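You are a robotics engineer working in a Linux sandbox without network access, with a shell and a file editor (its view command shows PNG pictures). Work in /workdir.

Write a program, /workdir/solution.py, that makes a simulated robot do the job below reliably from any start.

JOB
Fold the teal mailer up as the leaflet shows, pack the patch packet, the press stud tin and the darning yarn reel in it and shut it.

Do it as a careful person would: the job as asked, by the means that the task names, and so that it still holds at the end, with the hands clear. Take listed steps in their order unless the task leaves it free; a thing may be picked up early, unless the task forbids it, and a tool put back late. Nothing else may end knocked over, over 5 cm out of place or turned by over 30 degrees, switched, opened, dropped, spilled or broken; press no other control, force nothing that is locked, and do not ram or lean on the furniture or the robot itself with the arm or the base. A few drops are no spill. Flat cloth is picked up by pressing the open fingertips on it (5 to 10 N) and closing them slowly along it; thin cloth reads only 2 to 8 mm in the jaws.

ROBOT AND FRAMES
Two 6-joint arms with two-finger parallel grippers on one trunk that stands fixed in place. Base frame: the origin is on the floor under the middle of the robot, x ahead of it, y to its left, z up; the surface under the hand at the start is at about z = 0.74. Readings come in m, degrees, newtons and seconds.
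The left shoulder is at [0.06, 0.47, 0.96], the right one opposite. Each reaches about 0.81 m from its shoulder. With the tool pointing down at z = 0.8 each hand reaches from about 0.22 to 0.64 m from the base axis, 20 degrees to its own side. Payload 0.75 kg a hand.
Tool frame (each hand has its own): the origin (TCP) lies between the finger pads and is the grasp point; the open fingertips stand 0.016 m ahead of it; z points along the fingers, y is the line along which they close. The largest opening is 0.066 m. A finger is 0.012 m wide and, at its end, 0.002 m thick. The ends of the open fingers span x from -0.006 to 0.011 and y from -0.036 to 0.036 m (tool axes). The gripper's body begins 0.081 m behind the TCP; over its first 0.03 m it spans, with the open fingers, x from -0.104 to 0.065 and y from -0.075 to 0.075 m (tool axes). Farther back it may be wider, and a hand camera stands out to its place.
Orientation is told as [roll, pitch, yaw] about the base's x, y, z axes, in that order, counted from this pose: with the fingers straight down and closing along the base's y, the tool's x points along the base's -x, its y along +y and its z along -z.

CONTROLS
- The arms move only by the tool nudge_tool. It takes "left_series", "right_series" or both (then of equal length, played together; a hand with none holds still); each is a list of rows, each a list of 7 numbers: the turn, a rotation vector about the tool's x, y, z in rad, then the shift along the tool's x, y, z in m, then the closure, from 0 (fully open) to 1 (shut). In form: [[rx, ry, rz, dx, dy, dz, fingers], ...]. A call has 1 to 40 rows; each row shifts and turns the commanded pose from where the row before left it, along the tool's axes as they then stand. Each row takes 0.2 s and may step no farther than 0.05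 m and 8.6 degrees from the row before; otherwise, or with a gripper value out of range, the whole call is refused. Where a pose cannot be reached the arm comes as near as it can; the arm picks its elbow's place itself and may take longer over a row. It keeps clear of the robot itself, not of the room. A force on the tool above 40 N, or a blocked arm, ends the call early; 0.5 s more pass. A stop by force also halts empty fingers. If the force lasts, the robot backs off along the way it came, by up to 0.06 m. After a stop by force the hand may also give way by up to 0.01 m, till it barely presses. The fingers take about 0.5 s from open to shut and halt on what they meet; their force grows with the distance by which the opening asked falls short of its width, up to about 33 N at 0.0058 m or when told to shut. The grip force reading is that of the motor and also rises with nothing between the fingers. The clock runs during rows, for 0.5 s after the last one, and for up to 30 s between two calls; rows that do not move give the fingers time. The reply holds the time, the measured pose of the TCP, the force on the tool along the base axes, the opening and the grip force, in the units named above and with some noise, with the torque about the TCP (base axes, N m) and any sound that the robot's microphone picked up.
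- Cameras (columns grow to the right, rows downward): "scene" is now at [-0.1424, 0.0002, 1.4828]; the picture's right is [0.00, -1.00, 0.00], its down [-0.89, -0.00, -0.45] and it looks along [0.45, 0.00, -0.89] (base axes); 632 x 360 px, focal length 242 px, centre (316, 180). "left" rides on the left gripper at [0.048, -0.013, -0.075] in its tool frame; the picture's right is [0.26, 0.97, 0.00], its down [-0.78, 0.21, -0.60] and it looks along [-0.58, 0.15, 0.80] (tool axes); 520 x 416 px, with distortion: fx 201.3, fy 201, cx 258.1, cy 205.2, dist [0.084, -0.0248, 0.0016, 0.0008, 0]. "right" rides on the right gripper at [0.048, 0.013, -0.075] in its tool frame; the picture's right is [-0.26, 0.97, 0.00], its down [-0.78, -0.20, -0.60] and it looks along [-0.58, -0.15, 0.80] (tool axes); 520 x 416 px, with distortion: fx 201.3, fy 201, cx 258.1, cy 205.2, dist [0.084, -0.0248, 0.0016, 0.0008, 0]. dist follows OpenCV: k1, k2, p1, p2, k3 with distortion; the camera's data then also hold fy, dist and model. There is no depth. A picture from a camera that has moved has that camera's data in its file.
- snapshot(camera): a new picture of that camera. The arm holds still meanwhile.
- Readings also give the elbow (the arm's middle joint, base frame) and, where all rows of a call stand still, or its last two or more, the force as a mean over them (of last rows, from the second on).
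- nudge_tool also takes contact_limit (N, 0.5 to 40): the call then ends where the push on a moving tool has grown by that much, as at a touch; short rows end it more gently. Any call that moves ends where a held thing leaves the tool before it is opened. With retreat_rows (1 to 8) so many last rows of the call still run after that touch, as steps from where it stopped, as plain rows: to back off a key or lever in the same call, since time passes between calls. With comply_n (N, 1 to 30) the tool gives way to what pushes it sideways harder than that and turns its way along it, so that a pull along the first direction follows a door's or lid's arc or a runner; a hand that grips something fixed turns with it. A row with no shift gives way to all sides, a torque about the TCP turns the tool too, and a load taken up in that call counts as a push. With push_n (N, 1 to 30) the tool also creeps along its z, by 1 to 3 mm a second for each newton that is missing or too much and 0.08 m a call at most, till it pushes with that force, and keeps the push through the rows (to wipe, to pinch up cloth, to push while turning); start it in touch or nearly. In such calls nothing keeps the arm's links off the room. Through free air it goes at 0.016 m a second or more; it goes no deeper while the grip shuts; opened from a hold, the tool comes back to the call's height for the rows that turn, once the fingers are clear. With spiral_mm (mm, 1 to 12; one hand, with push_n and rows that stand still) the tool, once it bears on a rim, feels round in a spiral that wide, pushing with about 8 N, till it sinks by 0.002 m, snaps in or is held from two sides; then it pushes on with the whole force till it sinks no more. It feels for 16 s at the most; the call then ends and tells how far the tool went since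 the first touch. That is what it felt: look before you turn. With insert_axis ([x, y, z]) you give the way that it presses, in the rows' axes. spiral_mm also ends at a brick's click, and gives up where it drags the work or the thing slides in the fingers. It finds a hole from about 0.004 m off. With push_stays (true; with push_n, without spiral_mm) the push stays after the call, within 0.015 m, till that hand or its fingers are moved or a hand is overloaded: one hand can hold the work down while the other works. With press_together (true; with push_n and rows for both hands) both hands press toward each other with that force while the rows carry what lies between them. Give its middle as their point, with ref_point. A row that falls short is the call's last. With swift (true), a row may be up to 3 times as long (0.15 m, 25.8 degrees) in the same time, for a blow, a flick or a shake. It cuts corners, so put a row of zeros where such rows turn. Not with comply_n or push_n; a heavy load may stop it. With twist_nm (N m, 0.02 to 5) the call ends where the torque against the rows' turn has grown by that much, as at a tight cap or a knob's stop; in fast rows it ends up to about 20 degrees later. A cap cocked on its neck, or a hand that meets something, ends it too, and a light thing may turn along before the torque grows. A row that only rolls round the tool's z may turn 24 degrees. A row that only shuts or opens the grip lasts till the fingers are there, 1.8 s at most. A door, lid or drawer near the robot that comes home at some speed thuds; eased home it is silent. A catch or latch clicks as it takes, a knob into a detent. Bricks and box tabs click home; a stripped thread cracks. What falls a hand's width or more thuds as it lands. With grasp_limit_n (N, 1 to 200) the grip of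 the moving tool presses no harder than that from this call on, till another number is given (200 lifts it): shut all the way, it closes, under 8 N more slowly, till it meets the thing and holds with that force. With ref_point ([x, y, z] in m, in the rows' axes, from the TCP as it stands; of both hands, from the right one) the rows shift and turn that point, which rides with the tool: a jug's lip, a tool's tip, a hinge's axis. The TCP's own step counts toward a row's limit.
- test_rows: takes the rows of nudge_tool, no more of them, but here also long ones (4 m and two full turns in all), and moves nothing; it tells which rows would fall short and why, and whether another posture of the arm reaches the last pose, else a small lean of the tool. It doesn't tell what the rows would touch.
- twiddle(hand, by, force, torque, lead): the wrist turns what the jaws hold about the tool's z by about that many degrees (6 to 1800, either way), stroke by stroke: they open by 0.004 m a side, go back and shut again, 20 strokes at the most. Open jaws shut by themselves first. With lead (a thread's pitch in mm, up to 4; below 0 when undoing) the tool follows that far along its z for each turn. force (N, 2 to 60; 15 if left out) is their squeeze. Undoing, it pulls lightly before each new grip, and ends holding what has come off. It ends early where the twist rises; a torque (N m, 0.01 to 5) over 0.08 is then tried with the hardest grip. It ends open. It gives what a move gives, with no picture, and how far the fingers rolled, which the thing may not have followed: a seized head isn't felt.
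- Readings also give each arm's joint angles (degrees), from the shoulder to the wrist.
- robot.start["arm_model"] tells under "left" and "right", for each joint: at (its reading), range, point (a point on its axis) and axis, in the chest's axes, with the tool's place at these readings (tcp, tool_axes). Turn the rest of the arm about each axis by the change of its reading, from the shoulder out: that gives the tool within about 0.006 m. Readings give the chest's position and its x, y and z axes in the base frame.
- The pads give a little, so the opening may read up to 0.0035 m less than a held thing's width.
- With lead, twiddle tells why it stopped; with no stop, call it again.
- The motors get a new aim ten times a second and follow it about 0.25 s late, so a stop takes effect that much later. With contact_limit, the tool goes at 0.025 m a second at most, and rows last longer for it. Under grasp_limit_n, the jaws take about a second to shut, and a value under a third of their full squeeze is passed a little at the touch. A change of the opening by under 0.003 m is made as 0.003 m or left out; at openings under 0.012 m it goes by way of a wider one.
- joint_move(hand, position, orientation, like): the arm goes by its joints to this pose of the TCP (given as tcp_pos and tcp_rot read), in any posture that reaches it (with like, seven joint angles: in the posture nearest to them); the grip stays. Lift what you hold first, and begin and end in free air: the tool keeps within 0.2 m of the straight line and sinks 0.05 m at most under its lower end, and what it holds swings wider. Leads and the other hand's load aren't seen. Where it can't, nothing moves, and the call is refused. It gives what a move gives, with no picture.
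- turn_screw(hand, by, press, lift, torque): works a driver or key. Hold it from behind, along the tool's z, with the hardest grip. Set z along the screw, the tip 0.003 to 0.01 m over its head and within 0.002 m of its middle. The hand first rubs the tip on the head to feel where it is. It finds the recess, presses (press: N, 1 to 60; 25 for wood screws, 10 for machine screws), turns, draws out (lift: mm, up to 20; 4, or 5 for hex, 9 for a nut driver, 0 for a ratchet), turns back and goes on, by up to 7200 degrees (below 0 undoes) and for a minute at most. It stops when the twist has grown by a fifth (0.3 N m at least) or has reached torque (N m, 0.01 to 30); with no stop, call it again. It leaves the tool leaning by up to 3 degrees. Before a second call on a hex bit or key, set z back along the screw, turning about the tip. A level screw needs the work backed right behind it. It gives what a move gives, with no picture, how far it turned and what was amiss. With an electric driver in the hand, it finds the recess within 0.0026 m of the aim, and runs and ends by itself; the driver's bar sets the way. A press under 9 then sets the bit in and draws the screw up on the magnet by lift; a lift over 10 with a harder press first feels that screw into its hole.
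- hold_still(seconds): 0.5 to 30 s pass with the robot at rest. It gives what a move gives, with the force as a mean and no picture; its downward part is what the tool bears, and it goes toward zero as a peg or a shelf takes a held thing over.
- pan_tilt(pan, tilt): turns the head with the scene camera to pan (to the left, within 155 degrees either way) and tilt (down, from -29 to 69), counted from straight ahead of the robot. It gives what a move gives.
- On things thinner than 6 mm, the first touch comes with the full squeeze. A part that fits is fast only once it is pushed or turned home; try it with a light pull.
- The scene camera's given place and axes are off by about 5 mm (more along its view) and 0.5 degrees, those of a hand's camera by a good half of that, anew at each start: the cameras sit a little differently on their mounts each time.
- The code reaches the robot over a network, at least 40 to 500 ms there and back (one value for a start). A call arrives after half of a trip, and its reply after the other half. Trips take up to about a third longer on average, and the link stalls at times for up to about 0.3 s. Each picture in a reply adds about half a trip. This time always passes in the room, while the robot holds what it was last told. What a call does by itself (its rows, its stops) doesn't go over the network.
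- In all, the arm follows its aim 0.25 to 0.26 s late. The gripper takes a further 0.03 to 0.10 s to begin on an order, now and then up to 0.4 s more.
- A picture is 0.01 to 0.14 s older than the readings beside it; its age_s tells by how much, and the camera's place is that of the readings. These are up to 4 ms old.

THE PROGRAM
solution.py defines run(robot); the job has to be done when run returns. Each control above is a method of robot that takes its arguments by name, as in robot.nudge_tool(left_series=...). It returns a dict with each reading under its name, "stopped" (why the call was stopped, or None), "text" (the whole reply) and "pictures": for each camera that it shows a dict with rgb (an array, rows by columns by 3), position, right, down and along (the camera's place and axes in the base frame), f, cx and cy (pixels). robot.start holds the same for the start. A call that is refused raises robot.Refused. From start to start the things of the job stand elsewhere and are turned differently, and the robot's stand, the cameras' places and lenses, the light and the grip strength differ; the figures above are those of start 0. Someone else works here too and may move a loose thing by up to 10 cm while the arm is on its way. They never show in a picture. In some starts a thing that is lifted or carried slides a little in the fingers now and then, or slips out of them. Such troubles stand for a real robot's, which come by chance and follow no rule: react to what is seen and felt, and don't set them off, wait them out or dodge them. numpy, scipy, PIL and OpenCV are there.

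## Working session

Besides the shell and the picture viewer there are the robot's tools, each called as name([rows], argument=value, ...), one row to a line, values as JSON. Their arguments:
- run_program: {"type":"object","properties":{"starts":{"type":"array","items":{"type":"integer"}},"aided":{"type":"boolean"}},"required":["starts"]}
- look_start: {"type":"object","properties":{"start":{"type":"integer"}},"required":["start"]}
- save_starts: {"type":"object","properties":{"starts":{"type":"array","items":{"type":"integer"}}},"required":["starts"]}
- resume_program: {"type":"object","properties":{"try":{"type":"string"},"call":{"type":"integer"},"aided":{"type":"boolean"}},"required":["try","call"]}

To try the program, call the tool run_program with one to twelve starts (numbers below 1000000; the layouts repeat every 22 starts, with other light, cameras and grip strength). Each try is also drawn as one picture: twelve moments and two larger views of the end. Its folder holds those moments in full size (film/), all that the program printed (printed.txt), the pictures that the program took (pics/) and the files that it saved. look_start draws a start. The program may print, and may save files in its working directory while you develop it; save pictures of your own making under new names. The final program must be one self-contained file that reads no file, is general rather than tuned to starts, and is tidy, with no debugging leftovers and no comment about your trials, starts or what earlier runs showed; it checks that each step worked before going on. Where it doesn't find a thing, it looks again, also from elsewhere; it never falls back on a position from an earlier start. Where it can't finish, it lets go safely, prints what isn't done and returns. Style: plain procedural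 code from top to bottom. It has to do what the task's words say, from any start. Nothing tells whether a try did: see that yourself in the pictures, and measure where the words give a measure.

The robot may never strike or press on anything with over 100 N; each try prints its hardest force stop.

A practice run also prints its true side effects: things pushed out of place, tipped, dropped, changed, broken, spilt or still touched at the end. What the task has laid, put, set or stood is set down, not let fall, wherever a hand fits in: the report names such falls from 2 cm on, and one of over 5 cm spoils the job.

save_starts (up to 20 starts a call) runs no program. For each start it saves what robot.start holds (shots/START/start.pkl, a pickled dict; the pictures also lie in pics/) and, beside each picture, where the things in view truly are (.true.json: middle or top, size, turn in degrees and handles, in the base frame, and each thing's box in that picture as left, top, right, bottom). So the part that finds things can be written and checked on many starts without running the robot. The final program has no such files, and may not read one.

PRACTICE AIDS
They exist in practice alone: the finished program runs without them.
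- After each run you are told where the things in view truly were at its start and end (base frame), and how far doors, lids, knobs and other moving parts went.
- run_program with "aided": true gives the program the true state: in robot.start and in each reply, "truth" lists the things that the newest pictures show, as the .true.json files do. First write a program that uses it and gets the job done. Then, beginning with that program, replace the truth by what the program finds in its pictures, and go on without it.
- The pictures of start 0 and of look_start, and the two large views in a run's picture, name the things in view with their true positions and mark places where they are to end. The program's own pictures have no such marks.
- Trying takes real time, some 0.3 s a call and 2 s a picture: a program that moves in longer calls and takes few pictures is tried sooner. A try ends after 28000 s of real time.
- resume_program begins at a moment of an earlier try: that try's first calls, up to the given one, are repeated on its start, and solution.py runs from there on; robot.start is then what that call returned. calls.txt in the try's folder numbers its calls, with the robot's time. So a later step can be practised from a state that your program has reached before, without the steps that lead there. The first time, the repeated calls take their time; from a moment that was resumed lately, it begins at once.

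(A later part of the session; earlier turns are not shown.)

View /workdir/v/a.png

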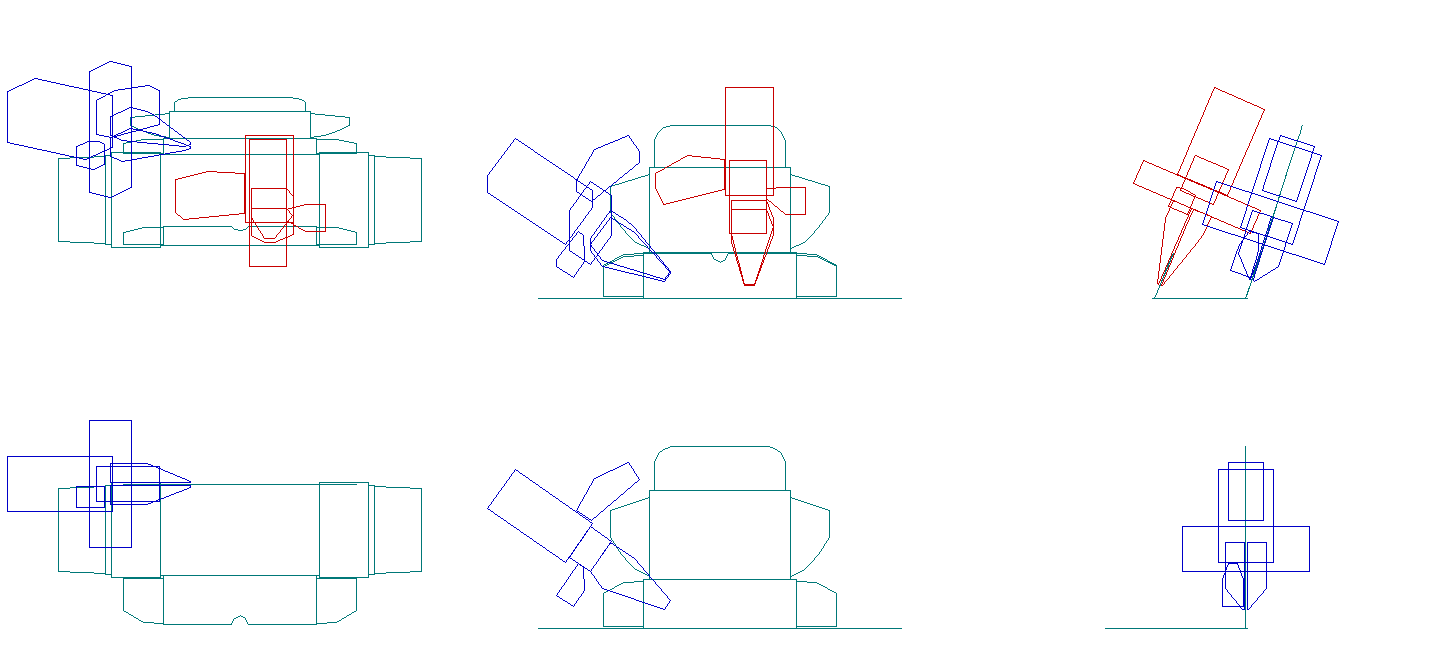

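```bash
cd /workdir; ls; wc -l dev/*.py
```

```text
dev
mk.sh
o.sh
pics
runs
sh.py
shots
solution.py
start0
tr.py
v
   23 dev/armerr.py
   58 dev/chk.py
   24 dev/e1.py
   23 dev/e10.py
    8 dev/e11.py
   16 dev/e2.py
   20 dev/e3.py
   16 dev/e4.py
   24 dev/e5.py
   20 dev/e6.py
    5 dev/e7.py
   18 dev/e8.py
   21 dev/e9.py
   16 dev/edge.py
   62 dev/flatfit.py
   22 dev/fric.py
   15 dev/gap.py
   34 dev/geo.py
    1 dev/half.py
  115 dev/lib0.py
   82 dev/lib1.py
   13 dev/ovg.py
   11 dev/p1.py
   15 dev/p2.py
   21 dev/p3.py
   16 dev/p4.py
   13 dev/plat.py
   15 dev/rect.py
   13 dev/steps.py
   26 dev/stiff.py
    9 dev/stiff2.py
  775 total
```

```bash
cd /workdir; cat dev/lib0.py dev/lib1.py dev/steps.py dev/e10.py
```

```text
import numpy as np, cv2, pickle, time
from scipy.spatial.transform import Rotation as Rot
np.set_printoptions(precision=4, suppress=True, linewidth=200)
R0 = np.diag([-1.0, 1.0, -1.0])
HANDS = ("left", "right")
SIDE = {"left": -1, "right": 1}
S = {}
def rv2m(v): return Rot.from_rotvec(v).as_matrix()
def m2rv(R): return Rot.from_matrix(R).as_rotvec()
def rx(a): return rv2m([np.radians(a), 0, 0])
def ry(a): return rv2m([0, np.radians(a), 0])
def rz(a): return rv2m([0, 0, np.radians(a)])
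def unit(v): v = np.array(v, float); return v / np.linalg.norm(v)
def rpy(r, p, y): return rz(y) @ ry(p) @ rx(r) @ R0
def aim(az, tilt, roll=0):
    return rz(az) @ ry(-tilt) @ R0 @ rz(roll)
def fk(h, q):
    s = SIDE[h]
    R = rz(s * q[0]) @ ry(q[1]); p = np.array([0.06, -0.47 * s, 0.96]) + R @ [0.0595, 0, 0.3]
    R = R @ ry(q[2]); p = p + 0.3 * R[:, 2]
    R = R @ rz(s * q[3]) @ ry(q[4]) @ rz(s * q[5])
    return p + 0.2 * R[:, 2], R
def ik(h, p, R):
    s = SIDE[h]
    w = np.array(p) - 0.2 * R[:, 2] - [0.06, -0.47 * s, 0.96]
    az = np.degrees(np.arctan2(w[1], w[0])); d = np.linalg.norm(w); a = np.hypot(0.0595, 0.3); off = np.degrees(np.arctan2(0.0595, 0.3))
    c = (d * d - a * a - 0.09) / (0.6 * a)
    if abs(c) > 1: return None
    e = np.arccos(c)
    q1 = np.degrees(np.arctan2(np.hypot(w[0], w[1]), w[2]) - np.arctan2(0.3 * np.sin(e), a + 0.3 * np.cos(e))) - off
    q2 = np.degrees(e) + off
    a3, a4, a5 = Rot.from_matrix((rz(az) @ ry(q1 + q2)).T @ R).as_euler("ZYZ", degrees=True)
    return np.array([s * az, q1, q2, s * a3, a4, s * a5])
def read(h, r=None):
    r = r or S["last"]
    return np.array(r[h + "_tcp_pos"], float), rpy(*r[h + "_tcp_rot"])
def init(robot):
    S["robot"] = robot; S["last"] = robot.start
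    S["cmd"] = {h: read(h) for h in HANDS}
    S["grip"] = {h: float(np.clip(1 - robot.start[h + "_finger_gap"] / 0.066, 0, 1)) for h in HANDS}
    S["log"] = []
def rows_for(h, way, step=0.03, turn=7.0):
    p, R = S["cmd"][h]; g = S["grip"][h]; out = []
    for w in way:
        p1 = p if w[0] is None else np.array(w[0], float); R1 = R if w[1] is None else w[1]
        g1 = w[2] if len(w) > 2 and w[2] is not None else g
        rv = m2rv(R.T @ R1)
        k = max(1, int(np.ceil(max(np.linalg.norm(p1 - p) / step, np.degrees(np.linalg.norm(rv)) / turn))))
        d = (p1 - p) / k
        for i in range(k):
            out.append([*(rv / k), *(R.T @ d), g1])
            R = R @ rv2m(rv / k)
        p, R, g = p1, R1, g1
        if ik(h, p, R) is None: print("UNREACHABLE", h, p)
    return out, (p, R), g
def show(tag="", hands=HANDS):
    r = S["last"]
    for h in hands:
        p, R = read(h); pc, Rc = S["cmd"][h]
        print(tag, h[0], "t", r["t"], "p", p, "err", ((p - pc) * 1000).round(1), "rerr", np.degrees(m2rv(R @ Rc.T)).round(1), "F", r[h + "_ft_force"], "gap", r[h + "_finger_gap"], r["stopped"] or "")
def move(left=None, right=None, step=0.03, turn=7.0, **kw):
    ser = {}
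    for h, w in (("left", left), ("right", right)):
        if w is not None:
            ser[h], S["cmd"][h], S["grip"][h] = rows_for(h, w, step=step, turn=turn)
    n = max(len(v) for v in ser.values())
    for h in ser:
        ser[h] += [[0, 0, 0, 0, 0, 0, S["grip"][h]]] * (n - len(ser[h]))
    for i in range(0, n, 40):
        S["last"] = S["robot"].nudge_tool(**{h + "_series": [[float(x) for x in r] for r in v[i:i + 40]] for h, v in ser.items()}, **kw)
        tx = S["last"]["text"].split("\n")
        for l in tx:
            if not l.startswith(("t:", "left_", "right_", "chest", "head pan", "left joints", "right joints")): print("   >>", l)
    return S["last"]
def snap(c):
    r = S["robot"].snapshot(camera=c)
    e = {k: v for k, v in S["last"].items() if k != "pictures"}
    e["cam"] = c; e["pic"] = r["pictures"][c]; e["truth"] = r.get("truth"); e["cmd"] = dict(S["cmd"])
    S["log"].append(e)
    if r.get("truth"):
        for t in r["truth"]: S.setdefault("T", {})[t["name"].replace("teal mailer ", "")] = t
    return r["pictures"][c]
def angles(c="scene"):
    snap(c)
    T = {t["name"].replace("teal mailer ", ""): t for t in S["log"][-1]["truth"]}
    m = T.get("teal mailer", {})
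    print("   ANG", len(S["log"]) - 1, m.get("centre"), m.get("yaw"), m.get("tilt"), {k: t["now"] for k, t in T.items() if abs(t.get("now", 0)) > 0.5})
def box_truth():
    m = S["T"]["teal mailer"]
    S["B"] = (np.array([m["centre"][0], m["centre"][1], 0.74]), rz(m["yaw"]))
def W(x, y, z): return S["B"][0] + S["B"][1] @ [x, y, z]
def A(az, tilt, roll=0): return S["B"][1] @ aim(az, tilt, roll)
def done(): pickle.dump(S["log"], open("log.pkl", "wb"))
def project(pic, P, pose=None):
    c, R = pose if pose is not None else campose(pic)
    Q = (np.asarray(P, float) - c) @ R
    z = np.maximum(Q[..., 2], 1e-4); x = Q[..., 0] / z; y = Q[..., 1] / z
    if pic.get("dist") is not None:
        k1, k2, p1, p2, _ = pic["dist"]; r2 = np.minimum(x * x + y * y, 3.0); g = 1 + k1 * r2 + k2 * r2 * r2
        x, y = x * g + 2 * p1 * x * y + p2 * (r2 + 2 * x * x), y * g + p1 * (r2 + 2 * y * y) + 2 * p2 * x * y
    return np.stack([pic["f"] * x + pic["cx"], pic.get("fy", pic["f"]) * y + pic["cy"]], -1)
def campose(pic):
    R = np.array([pic["right"], pic["down"], pic["along"]], float).T
    u, _, v = np.linalg.svd(R)
    return np.array(pic["position"], float), u @ v
_out = []
_print = print
def print(*a):
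    open("out.txt", "a").write(" ".join(str(x) for x in a) + "\n")
def rays(pic, uv, pose=None):
    c, R = pose if pose is not None else campose(pic)
    uv = np.asarray(uv, float).reshape(-1, 1, 2)
    K = np.array([[pic["f"], 0, pic["cx"]], [0, pic.get("fy", pic["f"]), pic["cy"]], [0, 0, 1]])
    n = cv2.undistortPoints(uv, K, np.array(pic["dist"], float) if pic.get("dist") is not None else None)[:, 0]
    return c, np.c_[n, np.ones(len(n))] @ R.T
CAL = {"left": np.array([-1.1, 0, -0.2, 3.5, 0, 1.1]), "right": np.array([-0.7, 0.5, -0.6, 1.7, 0.9, 1.0])}
OFF = {"left": np.array([1.1, -0.7, -1.2]) / 1000, "right": np.array([-0.5, 2.2, 0.9]) / 1000}
LAG = {h: np.array([[-0.15, -0.7, -0.2, 0.0, -0.25, -0.25], [0.2, 1.55, 0.6, 0.4, 0.3, 0.3]]) for h in HANDS}
def dq_of(h, q):
    p, R = fk(h, q); w = p - 0.2 * R[:, 2]; rr = np.hypot(w[0] - 0.06, abs(w[1]) - 0.47)
    d = CAL[h].copy(); d[1] += 4 * (rr - 0.45); d[2] -= 0.9 * (np.sin(np.radians(q[1] + q[2])) - 0.85); d[4] -= 1.5 * np.hypot(R[0, 2], R[1, 2]) * np.cos(np.radians(q[3]))
    return d
def true(h, r=None):
    q = ik(h, *read(h, r)); p, R = fk(h, q + dq_of(h, q)); return p + OFF[h], R
def motor_q(h, p, R):
    q = ik(h, p - OFF[h], R)
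    if q is None: raise RuntimeError("unreachable %s %s" % (h, p))
    return q - dq_of(h, q)
KP = np.array([100, 265, 227, 25, 70, 10.0])
def push_dq(h, q, tp, F):
    p, R = fk(h, q); J = np.array([(lambda a: a[0] + a[1] @ tp)(fk(h, q + 0.01 * e)) - p - R @ tp for e in np.eye(6)]) / np.radians(0.01)
    return np.degrees(J @ F / KP)
def O(u, cam, world=False):
    z = -unit(u); x = unit(np.array(cam, float) - z * (z @ cam)); R = np.c_[x, np.cross(z, x), z]
    return R if world else S["B"][1] @ R
def at(x, y, z, R, tp=(0, 0, 0.016), g=None, n=None, F=(0, 0, 0)):
    return dict(p=W(x / 1000, y / 1000, z / 1000), R=R, tp=np.array(tp), g=g, n=n, F=S["B"][1] @ np.array(F, float))
def atw(p, R, g=None, n=None):
    return dict(p=np.array(p, float), R=R, tp=np.zeros(3), g=g, n=n, F=np.zeros(3))
def wait(n=1, g=None): return dict(p=None, R=None, tp=np.array([0, 0, 0.016]), g=g, n=n, F=None)
def go(left=None, right=None, step=0.025, turn=7.0, **kw):
    ways = {h: w for h, w in (("left", left), ("right", right)) if w}
    D = S.setdefault("des", {}); DIR = S.setdefault("dir", {}); ser = {h: [] for h in ways}
    for h in ways:
        if h not in D: D[h] = true(h); DIR[h] = np.full(6, 0.5)
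    for i in range(max(len(w) for w in ways.values())):
        seg = {}; n = 1
        for h, way in ways.items():
            w = way[i] if i < len(way) else wait()
            p, R = D[h]; a = p + R @ w["tp"]; b = a if w["p"] is None else w["p"]; rv = m2rv(R.T @ (R if w["R"] is None else w["R"]))
            if np.linalg.norm(rv) > 1.5:
                qa, qb = ik(h, p, R), ik(h, b - w["R"] @ w["tp"], w["R"]); wrap = lambda v: (v + 180) % 360 - 180
                if rv[2] * SIDE[h] * (wrap(qb[3] + qb[5]) - wrap(qa[3] + qa[5])) < 0: rv = rv * (1 - 2 * np.pi / np.linalg.norm(rv))
            seg[h] = (a, b, R, rv, w)
            n = max(n, w["n"] or 0, 0 if w["n"] else int(np.ceil(max(np.linalg.norm(b - a) / step, np.degrees(np.linalg.norm(rv)) / turn))))
        for h, (a, b, R, rv, w) in seg.items():
            g0 = S["grip"][h]; g1 = g0 if w["g"] is None else w["g"]
            q0 = motor_q(h, *D[h]); F0 = S.setdefault("F", {}).get(h, np.zeros(3)); F1 = F0 if w["F"] is None else w["F"]; S["F"][h] = F1
            for k in range(1, n + 1):
                Rk = R @ rv2m(rv * k / n); pk = a + (b - a) * k / n - Rk @ w["tp"]
                q = motor_q(h, pk, Rk); v = q - q0; q0 = q
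                DIR[h] = np.clip(DIR[h] + v / 0.15, 0, 1)
                pc, Rc = fk(h, q - (DIR[h] * LAG[h][0] + (1 - DIR[h]) * LAG[h][1]) + push_dq(h, q, w["tp"], F0 + (F1 - F0) * k / n))
                p0, R0c = S["cmd"][h]; d = R0c.T @ (pc - p0); r = m2rv(R0c.T @ Rc)
                d *= min(1, 0.0495 / (np.linalg.norm(d) + 1e-12)); r *= min(1, 0.149 / (np.linalg.norm(r) + 1e-12))
                ser[h].append([*r, *d, g0 + (g1 - g0) * k / n]); S["cmd"][h] = (p0 + R0c @ d, R0c @ rv2m(r))
            D[h] = (pk, Rk); S["grip"][h] = g1
    n = len(next(iter(ser.values())))
    for i in range(0, n, 40):
        S["last"] = S["robot"].nudge_tool(**{h + "_series": [[float(x) for x in r] for r in v[i:i + 40]] for h, v in ser.items()}, **kw)
        for l in S["last"]["text"].split("\n"):
            if not l.startswith(("t:", "left_", "right_", "chest", "head pan", "left joints", "right joints")): print("   >>", l)
    S.setdefault("hist", {})[S["last"]["t"]] = pickle.dumps({k: S[k] for k in ("cmd", "des", "dir", "grip", "F", "B") if k in S})
    pickle.dump(S["hist"], open("state.pkl", "wb"))
    return S["last"]
def where(h, tp):
    p, R = true(h); return S["B"][1].T @ (p + R @ tp - S["B"][0]) * 1000
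def st(tag, h, tp):
    r = S["last"]; p, R = true(h); pc, Rc = S["des"][h]; Rb = S["B"][1]
    print(tag, h[0], "t", r["t"], "tip", where(h, tp).round(1), "err", (Rb.T @ (p + R @ tp - pc - Rc @ tp) * 1000).round(1), "F", (Rb.T @ r[h + "_ft_force"]).round(0), "gap", r[h + "_finger_gap"], r["stopped"] or "")
TIP = np.array([0.0, 0, 0.016]); YP = np.array([0.0, 0.033, 0.016]); YM = np.array([0.0, -0.033, 0.016])
PARK = {"left": atw([0.35, 0.33, 1.0], aim(-30, 0)), "right": atw([0.35, -0.33, 1.0], aim(30, 0))}
def begin(robot):
    init(robot)
    go(left=[PARK["left"]], right=[PARK["right"]])
    robot.pan_tilt(pan=0, tilt=52)
    angles(); box_truth()
def ang(name, c="scene"):
    snap(c)
    T = {t["name"].replace("teal mailer ", ""): t for t in S["log"][-1]["truth"]}
    return T[name]["now"] if name in T else None
def setB(x, y, yaw): S["B"] = (np.array([x, y, 0.74]), rz(yaw))
def resume(robot, run):
    init(robot); H = pickle.load(open("/workdir/runs/" + run + "/state.pkl", "rb"))
    S["hist"] = {t: v for t, v in H.items() if t <= robot.start["t"] + 0.05}
    S.update(pickle.loads(S["hist"][max(S["hist"])]))
def U(x, y, z): return unit((x, y, z))
def drag(x,y,yaw):
    L=O((-0.45,-0.2,1),(-0.6,-0.8,0)); R=O((0.45,-0.2,1),(0.6,-0.8,0))
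    go(left=[at(-70,0,50,L,g=1.0),at(-70,0,10,L),at(-70,0,1,L,n=2),at(-70,0,1,L,n=2,F=(0,0,-6))],right=[at(70,0,50,R,g=1.0),at(70,0,10,R),at(70,0,1,R,n=2),at(70,0,1,R,n=2,F=(0,0,-6))])
    st("press","left",TIP); st("press","right",TIP); angles()
    setB(x,y,yaw); L=O((-0.45,-0.2,1),(-0.6,-0.8,0)); R=O((0.45,-0.2,1),(0.6,-0.8,0))
    go(left=[at(-70,0,1,L,F=(0,0,-6)),wait()],right=[at(70,0,1,R,F=(0,0,-6)),wait()],step=0.01)
    st("dragged","left",TIP); st("dragged","right",TIP)
    go(left=[at(-70,0,3,L,n=2),at(-70,0,50,L)],right=[at(70,0,3,R,n=2),at(70,0,50,R)])
    angles(); box_truth()
def cs(a): return np.cos(np.radians(a)), np.sin(np.radians(a))
def lidpose(Y0, Z0, th, r, X=-72, g=None, n=None, off=0):
    c, s = cs(th)
    return at(X, Y0 + r * c - off * s, Z0 + r * s + off * c, O((-1, 0, 0), (0, -c, -s)), g=g, n=n)
def run(robot):
    begin(robot)
    drag(0.303,0,-90); drag(0.290,0,-88)
    R=O((0.3,0.42,1),(0,1,0))
    go(right=[at(110,20,100,None),at(60,-40,100,R),at(35,-103,25,R),at(35,-103,4,R,n=3),at(35,-103,-12,R,n=5)],left=[at(-150,60,120,None),lidpose(-72,1.4,29,243,-160,g=0)])
    angles(); snap("left")
    go(left=[lidpose(-72,1.4,29,243,off=3),lidpose(-72,1.4,29,243,off=3,g=1,n=4),wait(2)]); angles(); snap("left"); st("pinch","left",TIP)
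    H=O((0.7,-0.05,0.75),(1,0,-1))
    go(right=[at(35,-103,10,R,n=3),at(45,-90,50,R),at(100,-60,110,R),at(100,20,110,H)]); angles()
    setB(0.365,0,-90)
    go(left=[lidpose(-130,15,25,283),lidpose(-111.5,1.4,20,283)],right=[at(100,0,110,H),at(30,0,60,H)]); angles()
    def mid(phi,th):
        c,s=cs(phi); return lidpose(-111.5+165.5*c,1.4+165.5*s,th,117.5,n=2), at(30,-111.5+111.5*c,1+111.5*s,H,n=2)
    M=[mid(20,20),mid(13,31),mid(6,42),mid(0,52)]
    go(left=[m[0] for m in M],right=[m[1] for m in M]+[at(30,0,1,H,n=2,F=(0,0,-6))]); angles(); st("hold","right",TIP); snap("right")
    go(left=[lidpose(54,1.4,t,117.5) for t in (65,78,90)]); angles(); st("90","left",TIP)
    go(left=[wait(3,g=0),lidpose(54,1.4,70,117.5)]); angles();
    go(left=[lidpose(54,1.4,t,117.5,off=20) for t in (85,100)]); angles();
    go(left=[lidpose(54,1.4,t,117.5) for t in (90,80)]); angles();
    go(left=[lidpose(54,1.4,t,117.5,off=20) for t in (90,105,120)]); angles();
    go(left=[lidpose(54,1.4,t,117.5) for t in (110,95)]); angles();
    robot.hold_still(seconds=5); angles()
    done()
```

```bash
cd /workdir; cat dev/geo.py dev/chk.py dev/p4.py; cat sh.py mk.sh o.sh
```

```text
# offline geometry: articulated box (mm, box frame) and gripper hulls (mm, tool frame)
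def mirror(P): return [(-x, y) for x, y in P][::-1]
PAN = {"base": (None, None, None, [(-93.3, -54), (93.3, -54), (93.3, 54), (-93.3, 54)]),
       "front": ("base", (0, -54), (-1, 0), [(-90, -111.5), (-10.5, -111.5), (-7, -104), (0, -101), (7, -104), (10.5, -111.5), (90, -111.5), (90, -54), (-90, -54)]),
       "back": ("base", (0, 54), (1, 0), [(-90, 54), (90, 54), (90, 111.8), (-90, 111.8)]),
       "lid": ("back", (0, 111.8), (1, 0), [(-82.5, 111.8), (82.5, 111.8), (82.5, 216.4), (-82.5, 216.4)]),
       "tuck": ("lid", (0, 216.4), (1, 0), [(-76.5, 216.4), (76.5, 216.4), (76.5, 250), (72.5, 260), (66, 265.5), (57, 268), (-57, 268), (-66, 265.5), (-72.5, 260), (-76.5, 250)])}
for nm, par, hx, P in [("fe", "front", 90, [(90, -109.7), (113, -108.7), (137.3, -95), (137.3, -57.3), (90, -57.3)]), ("be", "back", 90, [(90, 57.3), (137.3, 57.3), (137.3, 95), (113, 108.7), (90, 109.7)]),
                       ("wing", "lid", 82.5, [(82.5, 116), (99, 124), (107, 131), (116, 142), (128.5, 161), (128.5, 193), (82.5, 208)]),
                       ("outer", "base", 93.3, [(93.3, -55.5), (151.4, -55.5), (151.4, 55.5), (93.3, 55.5)]), ("top", "outer", 151.4, [(151.4, -52), (158.1, -52), (158.1, 52), (151.4, 52)]),
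                       ("inner", "top", 158.1, [(158.1, -51.5), (213.5, -48.3), (213.5, 48.3), (158.1, 51.5)])]:
    for s, k in ((1, "R"), (-1, "L")):
        PAN[k + nm] = (k + par if par in ("outer", "top") else par, (s * hx, 0), (0, -s), P if s > 0 else mirror(P))
def frames(ang, root=None):
    T = {"base": root or (np.eye(3), np.zeros(3))}
    for k, (par, p, ax, _) in PAN.items():
        if par is None: continue
        R = rv2m(np.radians(ang.get(k, 0)) * np.array([*ax, 0.0])); p = np.array([*p, 1.4]); Rp, tp = T[par]
        T[k] = (Rp @ R, tp + Rp @ (p - R @ p))
    return T
def polys(ang, root=None):
    T = frames(ang, root)
    return {k: np.c_[v[3], np.full(len(v[3]), 1.4)] @ T[k][0].T + T[k][1] for k, v in PAN.items()}
def boxpts(x, y, z): return [(a, b, c) for a in x for b in y for c in z]
def hulls(h, gap):
    g = gap / 2; H = {}
    for s, k in ((1, "f+"), (-1, "f-")):
        H[k] = boxpts((-6, 6), (s * g, s * (g + 2)), (16,)) + boxpts((-22, 24), (s * g, s * (g + 19)), (-47,)) + boxpts((-22, 28), (s * g, s * (g + 23)), (-58,)) + boxpts((-22, 20), (s * g, s * (g + 23)), (-81,))
    H["rail"] = boxpts((-24, 20), (-75, 75), (-81, -111))
    H["motor"] = boxpts((-28, 28), (-32, 32), (-111, -222))
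    y = 15 * SIDE[h]
    H["cam"] = boxpts((42, 65), (y - 12, y + 12), (-73, -97)) + boxpts((20,), (y - 5, y + 5), (-90, -98))
    H["bump"] = [(x, y, z) for y in (-21, 21) for x, z in ((-63, -114), (-102, -96), (-111, -117), (-73, -140), (-30, -114), (-30, -135))]
    return {k: np.array(v, float) for k, v in H.items()}
for f in ('lib0','lib1','geo'): exec(open(f'/workdir/dev/{f}.py').read())
print=_print
from scipy.spatial import ConvexHull
from scipy.optimize import differential_evolution
import functools
def _samp(P,d=7):
    P=np.array(P,float); out=[]
    for a,b in zip(P,np.roll(P,-1,0)):
        k=max(1,int(np.linalg.norm(b-a)/4)); out+=[a+(b-a)*i/k for i in range(k)]
    for x in np.arange(P[:,0].min()+2,P[:,0].max(),d):
        for y in np.arange(P[:,1].min()+2,P[:,1].max(),d):
            if cv2.pointPolygonTest(P.astype(np.float32),(x,y),False)>0: out.append((x,y))
    return np.c_[np.array(out),np.full(len(out),1.4)]
SAMP={k:_samp(v[3]) for k,v in PAN.items()}
@functools.lru_cache(None)
def planes(h,gap): return {k:np.unique(ConvexHull(v).equations.round(4),axis=0) for k,v in hulls(h,gap).items()}
@functools.lru_cache(None)
def hpts(h,gap):
    o=[]
    for v in hulls(h,gap).values():
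        for t in ConvexHull(v).simplices:
            a,b,c=v[t]; o+=[a,b,c]+[a*u+b*(1-u) for u in (.25,.5,.75)]+[a*u+c*(1-u) for u in (.25,.5,.75)]+[b*u+c*(1-u) for u in (.25,.5,.75)]
    return np.unique(np.array(o).round(1),axis=0)
def cloud(ang,root=None,skip=()):
    T=frames(ang,root); ks=[k for k in PAN if k not in skip]
    return np.vstack([SAMP[k]@T[k][0].T+T[k][1] for k in ks]),np.concatenate([[k]*len(SAMP[k]) for k in ks])
def Ob(u,cam): return O(u,cam,True)
def dist(h,tip,R,gap,P,tp=(0,0,16),parts=None):
    Q=(P-tip)@R+tp; best=(99,'',0)
    for k,E in planes(h,gap).items():
        if parts and k not in parts: continue
        d=(Q@E[:,:3].T+E[:,3]).max(1); i=d.argmin()
        if d[i]<best[0]: best=(d[i],k,i)
    return best
def world(tip,R,xc,tp=(0,0,16)):
    B=rz(-90); return np.array([xc,0,0.74])+B@(np.array(tip)-R@np.array(tp))/1000,B@R
def report(h,tip,R,gap,C,xc=0.37,tp=(0,0,16)):
    tip=np.array(tip,float); d,k,i=dist(h,tip,R,gap,C[0],tp); P=(hpts(h,gap)-tp)@R.T+tip; body=hpts(h,gap)[:,2]<-30
    plat=np.maximum(P[:,1]+xc*1000-179,P[:,2]-95).min(); p,Rw=world(tip,R,xc,tp); q=ik(h,p,Rw)
    reach=np.linalg.norm(p-0.2*Rw[:,2]-[0.06,-0.47*SIDE[h],0.96])*1000
    return dict(d=round(float(d)-1.4,1),what=k+'/'+C[1][i],table=round(P[body,2].min()),plat=round(plat),reach=round(reach),q=None if q is None else [round(v) for v in q])
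def handdist(a,b):
    (h,tip,R,gap),(h2,tip2,R2,gap2)=a,b
    return min(dist(h,np.array(tip),R,gap,(hpts(h2,gap2)-[0,0,16])@R2.T+tip2)[0],dist(h2,np.array(tip2),R2,gap2,(hpts(h,gap)-[0,0,16])@R.T+tip)[0])
def draw(items,name='v/a.png'):
    rows=[]
    for ang,root,hands in items:
        row=[]
        for V in (np.array([[1,0,0],[0,-1,0]]),np.array([[1,0,0],[0,0,-1]]),np.array([[0,1,0],[0,0,-1]])):
            im=np.full((330,480,3),255,np.uint8); f=lambda P:((P@V.T)*0.85+[240,200 if V[1,1] else 300]).astype(np.int32)
            for P in polys(ang,root).values(): cv2.polylines(im,[f(P)],True,(120,120,0))
            for h,tip,R,gap in hands:
                for P in hulls(h,gap).values(): cv2.polylines(im,[cv2.convexHull(f((P-[0,0,16])@R.T+tip))],True,(0,0,200) if h=='right' else (200,0,0))
            row.append(im)
        rows.append(np.hstack(row))
    cv2.imwrite(name,np.vstack(rows))
def sph(az,tilt): return np.array([np.sin(np.radians(tilt))*np.cos(np.radians(az)),np.sin(np.radians(tilt))*np.sin(np.radians(az)),np.cos(np.radians(tilt))])
def Oa(az,tilt,roll): return aim(az+180,tilt,roll)
exec(open('/workdir/dev/chk.py').read())
def cs(a): return np.cos(np.radians(a)), np.sin(np.radians(a))
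def Lpose(hy,hz,th,be,X=-62,r=28):
    c,s=cs(th); up=np.array([0,c,s]); cb,sb=cs(be)
    return np.array([X,hy,hz])+r*up, Ob(up*sb+np.array([-cb,0,0]),-up)
C=cloud(dict(),skip=('back','lid','tuck','Lbe','Rbe','Lwing','Rwing'))
for be in (25,35,45):
    c,s=cs(29); print('be',be,'seesaw',report('left',*Lpose(-72+126*c,1.4+126*s,29,be),66,(C[0]+[0,0,-500],C[1]),0.294))
    for th in (52,60,90,114): print(th,report('left',*Lpose(54,1.4,th,be),3,C,0.39))
for gam in (0,10,20):
  for back,th in ((72,113),(80,113),(90,90),(72,55)):
    C=cloud(dict(back=back,lid=2),skip=('front','Rfe','Lfe'))
    c,s=cs(th); up=np.array([0,-c,s]); u=up*cs(gam)[0]+np.array([cs(gam)[1],0,0]); Rp=('right',np.array([35,-54,1.4])+18*up,Ob(u,(1,0,0)),3)
    print(gam,back,th,report(*Rp,C,0.39),round(handdist(Rp,('left',*Lpose(54,1.4,back,35),3))))
c,s=cs(113); up=np.array([0,-c,s])
draw([(dict(back=72,front=113),None,[('right',np.array([35,-54,1.4])+18*up,Ob(up,(1,0,0)),3),('left',*Lpose(54,1.4,72,35),3)]),(dict(back=90,front=0),None,[('left',*Lpose(54,1.4,90,35),3)])])
import sys,glob,os,cv2,numpy as np
# usage: sh.py run name1 name2 ... (prefixes in pics/; or film:NN) ; cols via c=N, scale s=
a=sys.argv[1:]; run=sorted(glob.glob('runs/'+a[0]+'*'))[-1]; cols=3; sc=1.0; fs=[]
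allp=sorted(glob.glob(run+'/pics/*.png'))
for x in a[1:]:
    if x.startswith('c='): cols=int(x[2:])
    elif x.startswith('s='): sc=float(x[2:])
    elif x.startswith('film:'): fs+=sorted(glob.glob(run+'/film/'+x[5:]+'*'))
    elif x.startswith('#'):
        fs+=eval('allp[3:]['+x[1:]+']') if ':' in x else [allp[3:][int(x[1:])]]
    else: fs+=sorted(glob.glob(run+'/pics/'+x+'*.png'))
ims=[]
for f in fs:
    im=cv2.imread(f)
    if 'scene' in f or 'film' in f:
        h,w=im.shape[:2]; cx=w//2; cy=int(h*0.46); hw=int(w*0.2); hh=int(hw*0.8); im=im[cy-hh:cy+hh,cx-hw:cx+hw]
    else: im=im[::-1,::-1]
    im=cv2.resize(im,(int(520*sc),int(416*sc)),interpolation=cv2.INTER_CUBIC)
    im=(255*(im/255.)**0.8).astype(np.uint8)
    cv2.putText(im,os.path.basename(f)[:-4],(4,16),0,0.55,(0,255,255),2); ims.append(im)
cols=min(cols,len(ims))
while len(ims)%cols: ims.append(ims[0]*0)
cv2.imwrite('v/a.png',np.vstack([np.hstack(ims[i:i+cols]) for i in range(0,len(ims),cols)]))
cat dev/lib0.py dev/lib1.py dev/steps.py dev/$1.py > solution.py
cat $(ls -d runs/* | tail -1)/out.txt | tail -n ${1:-100} | cut -c1-260 | sed "s/left /L/g; s/right /R/g; s/ wall//g; s/'//g"
```

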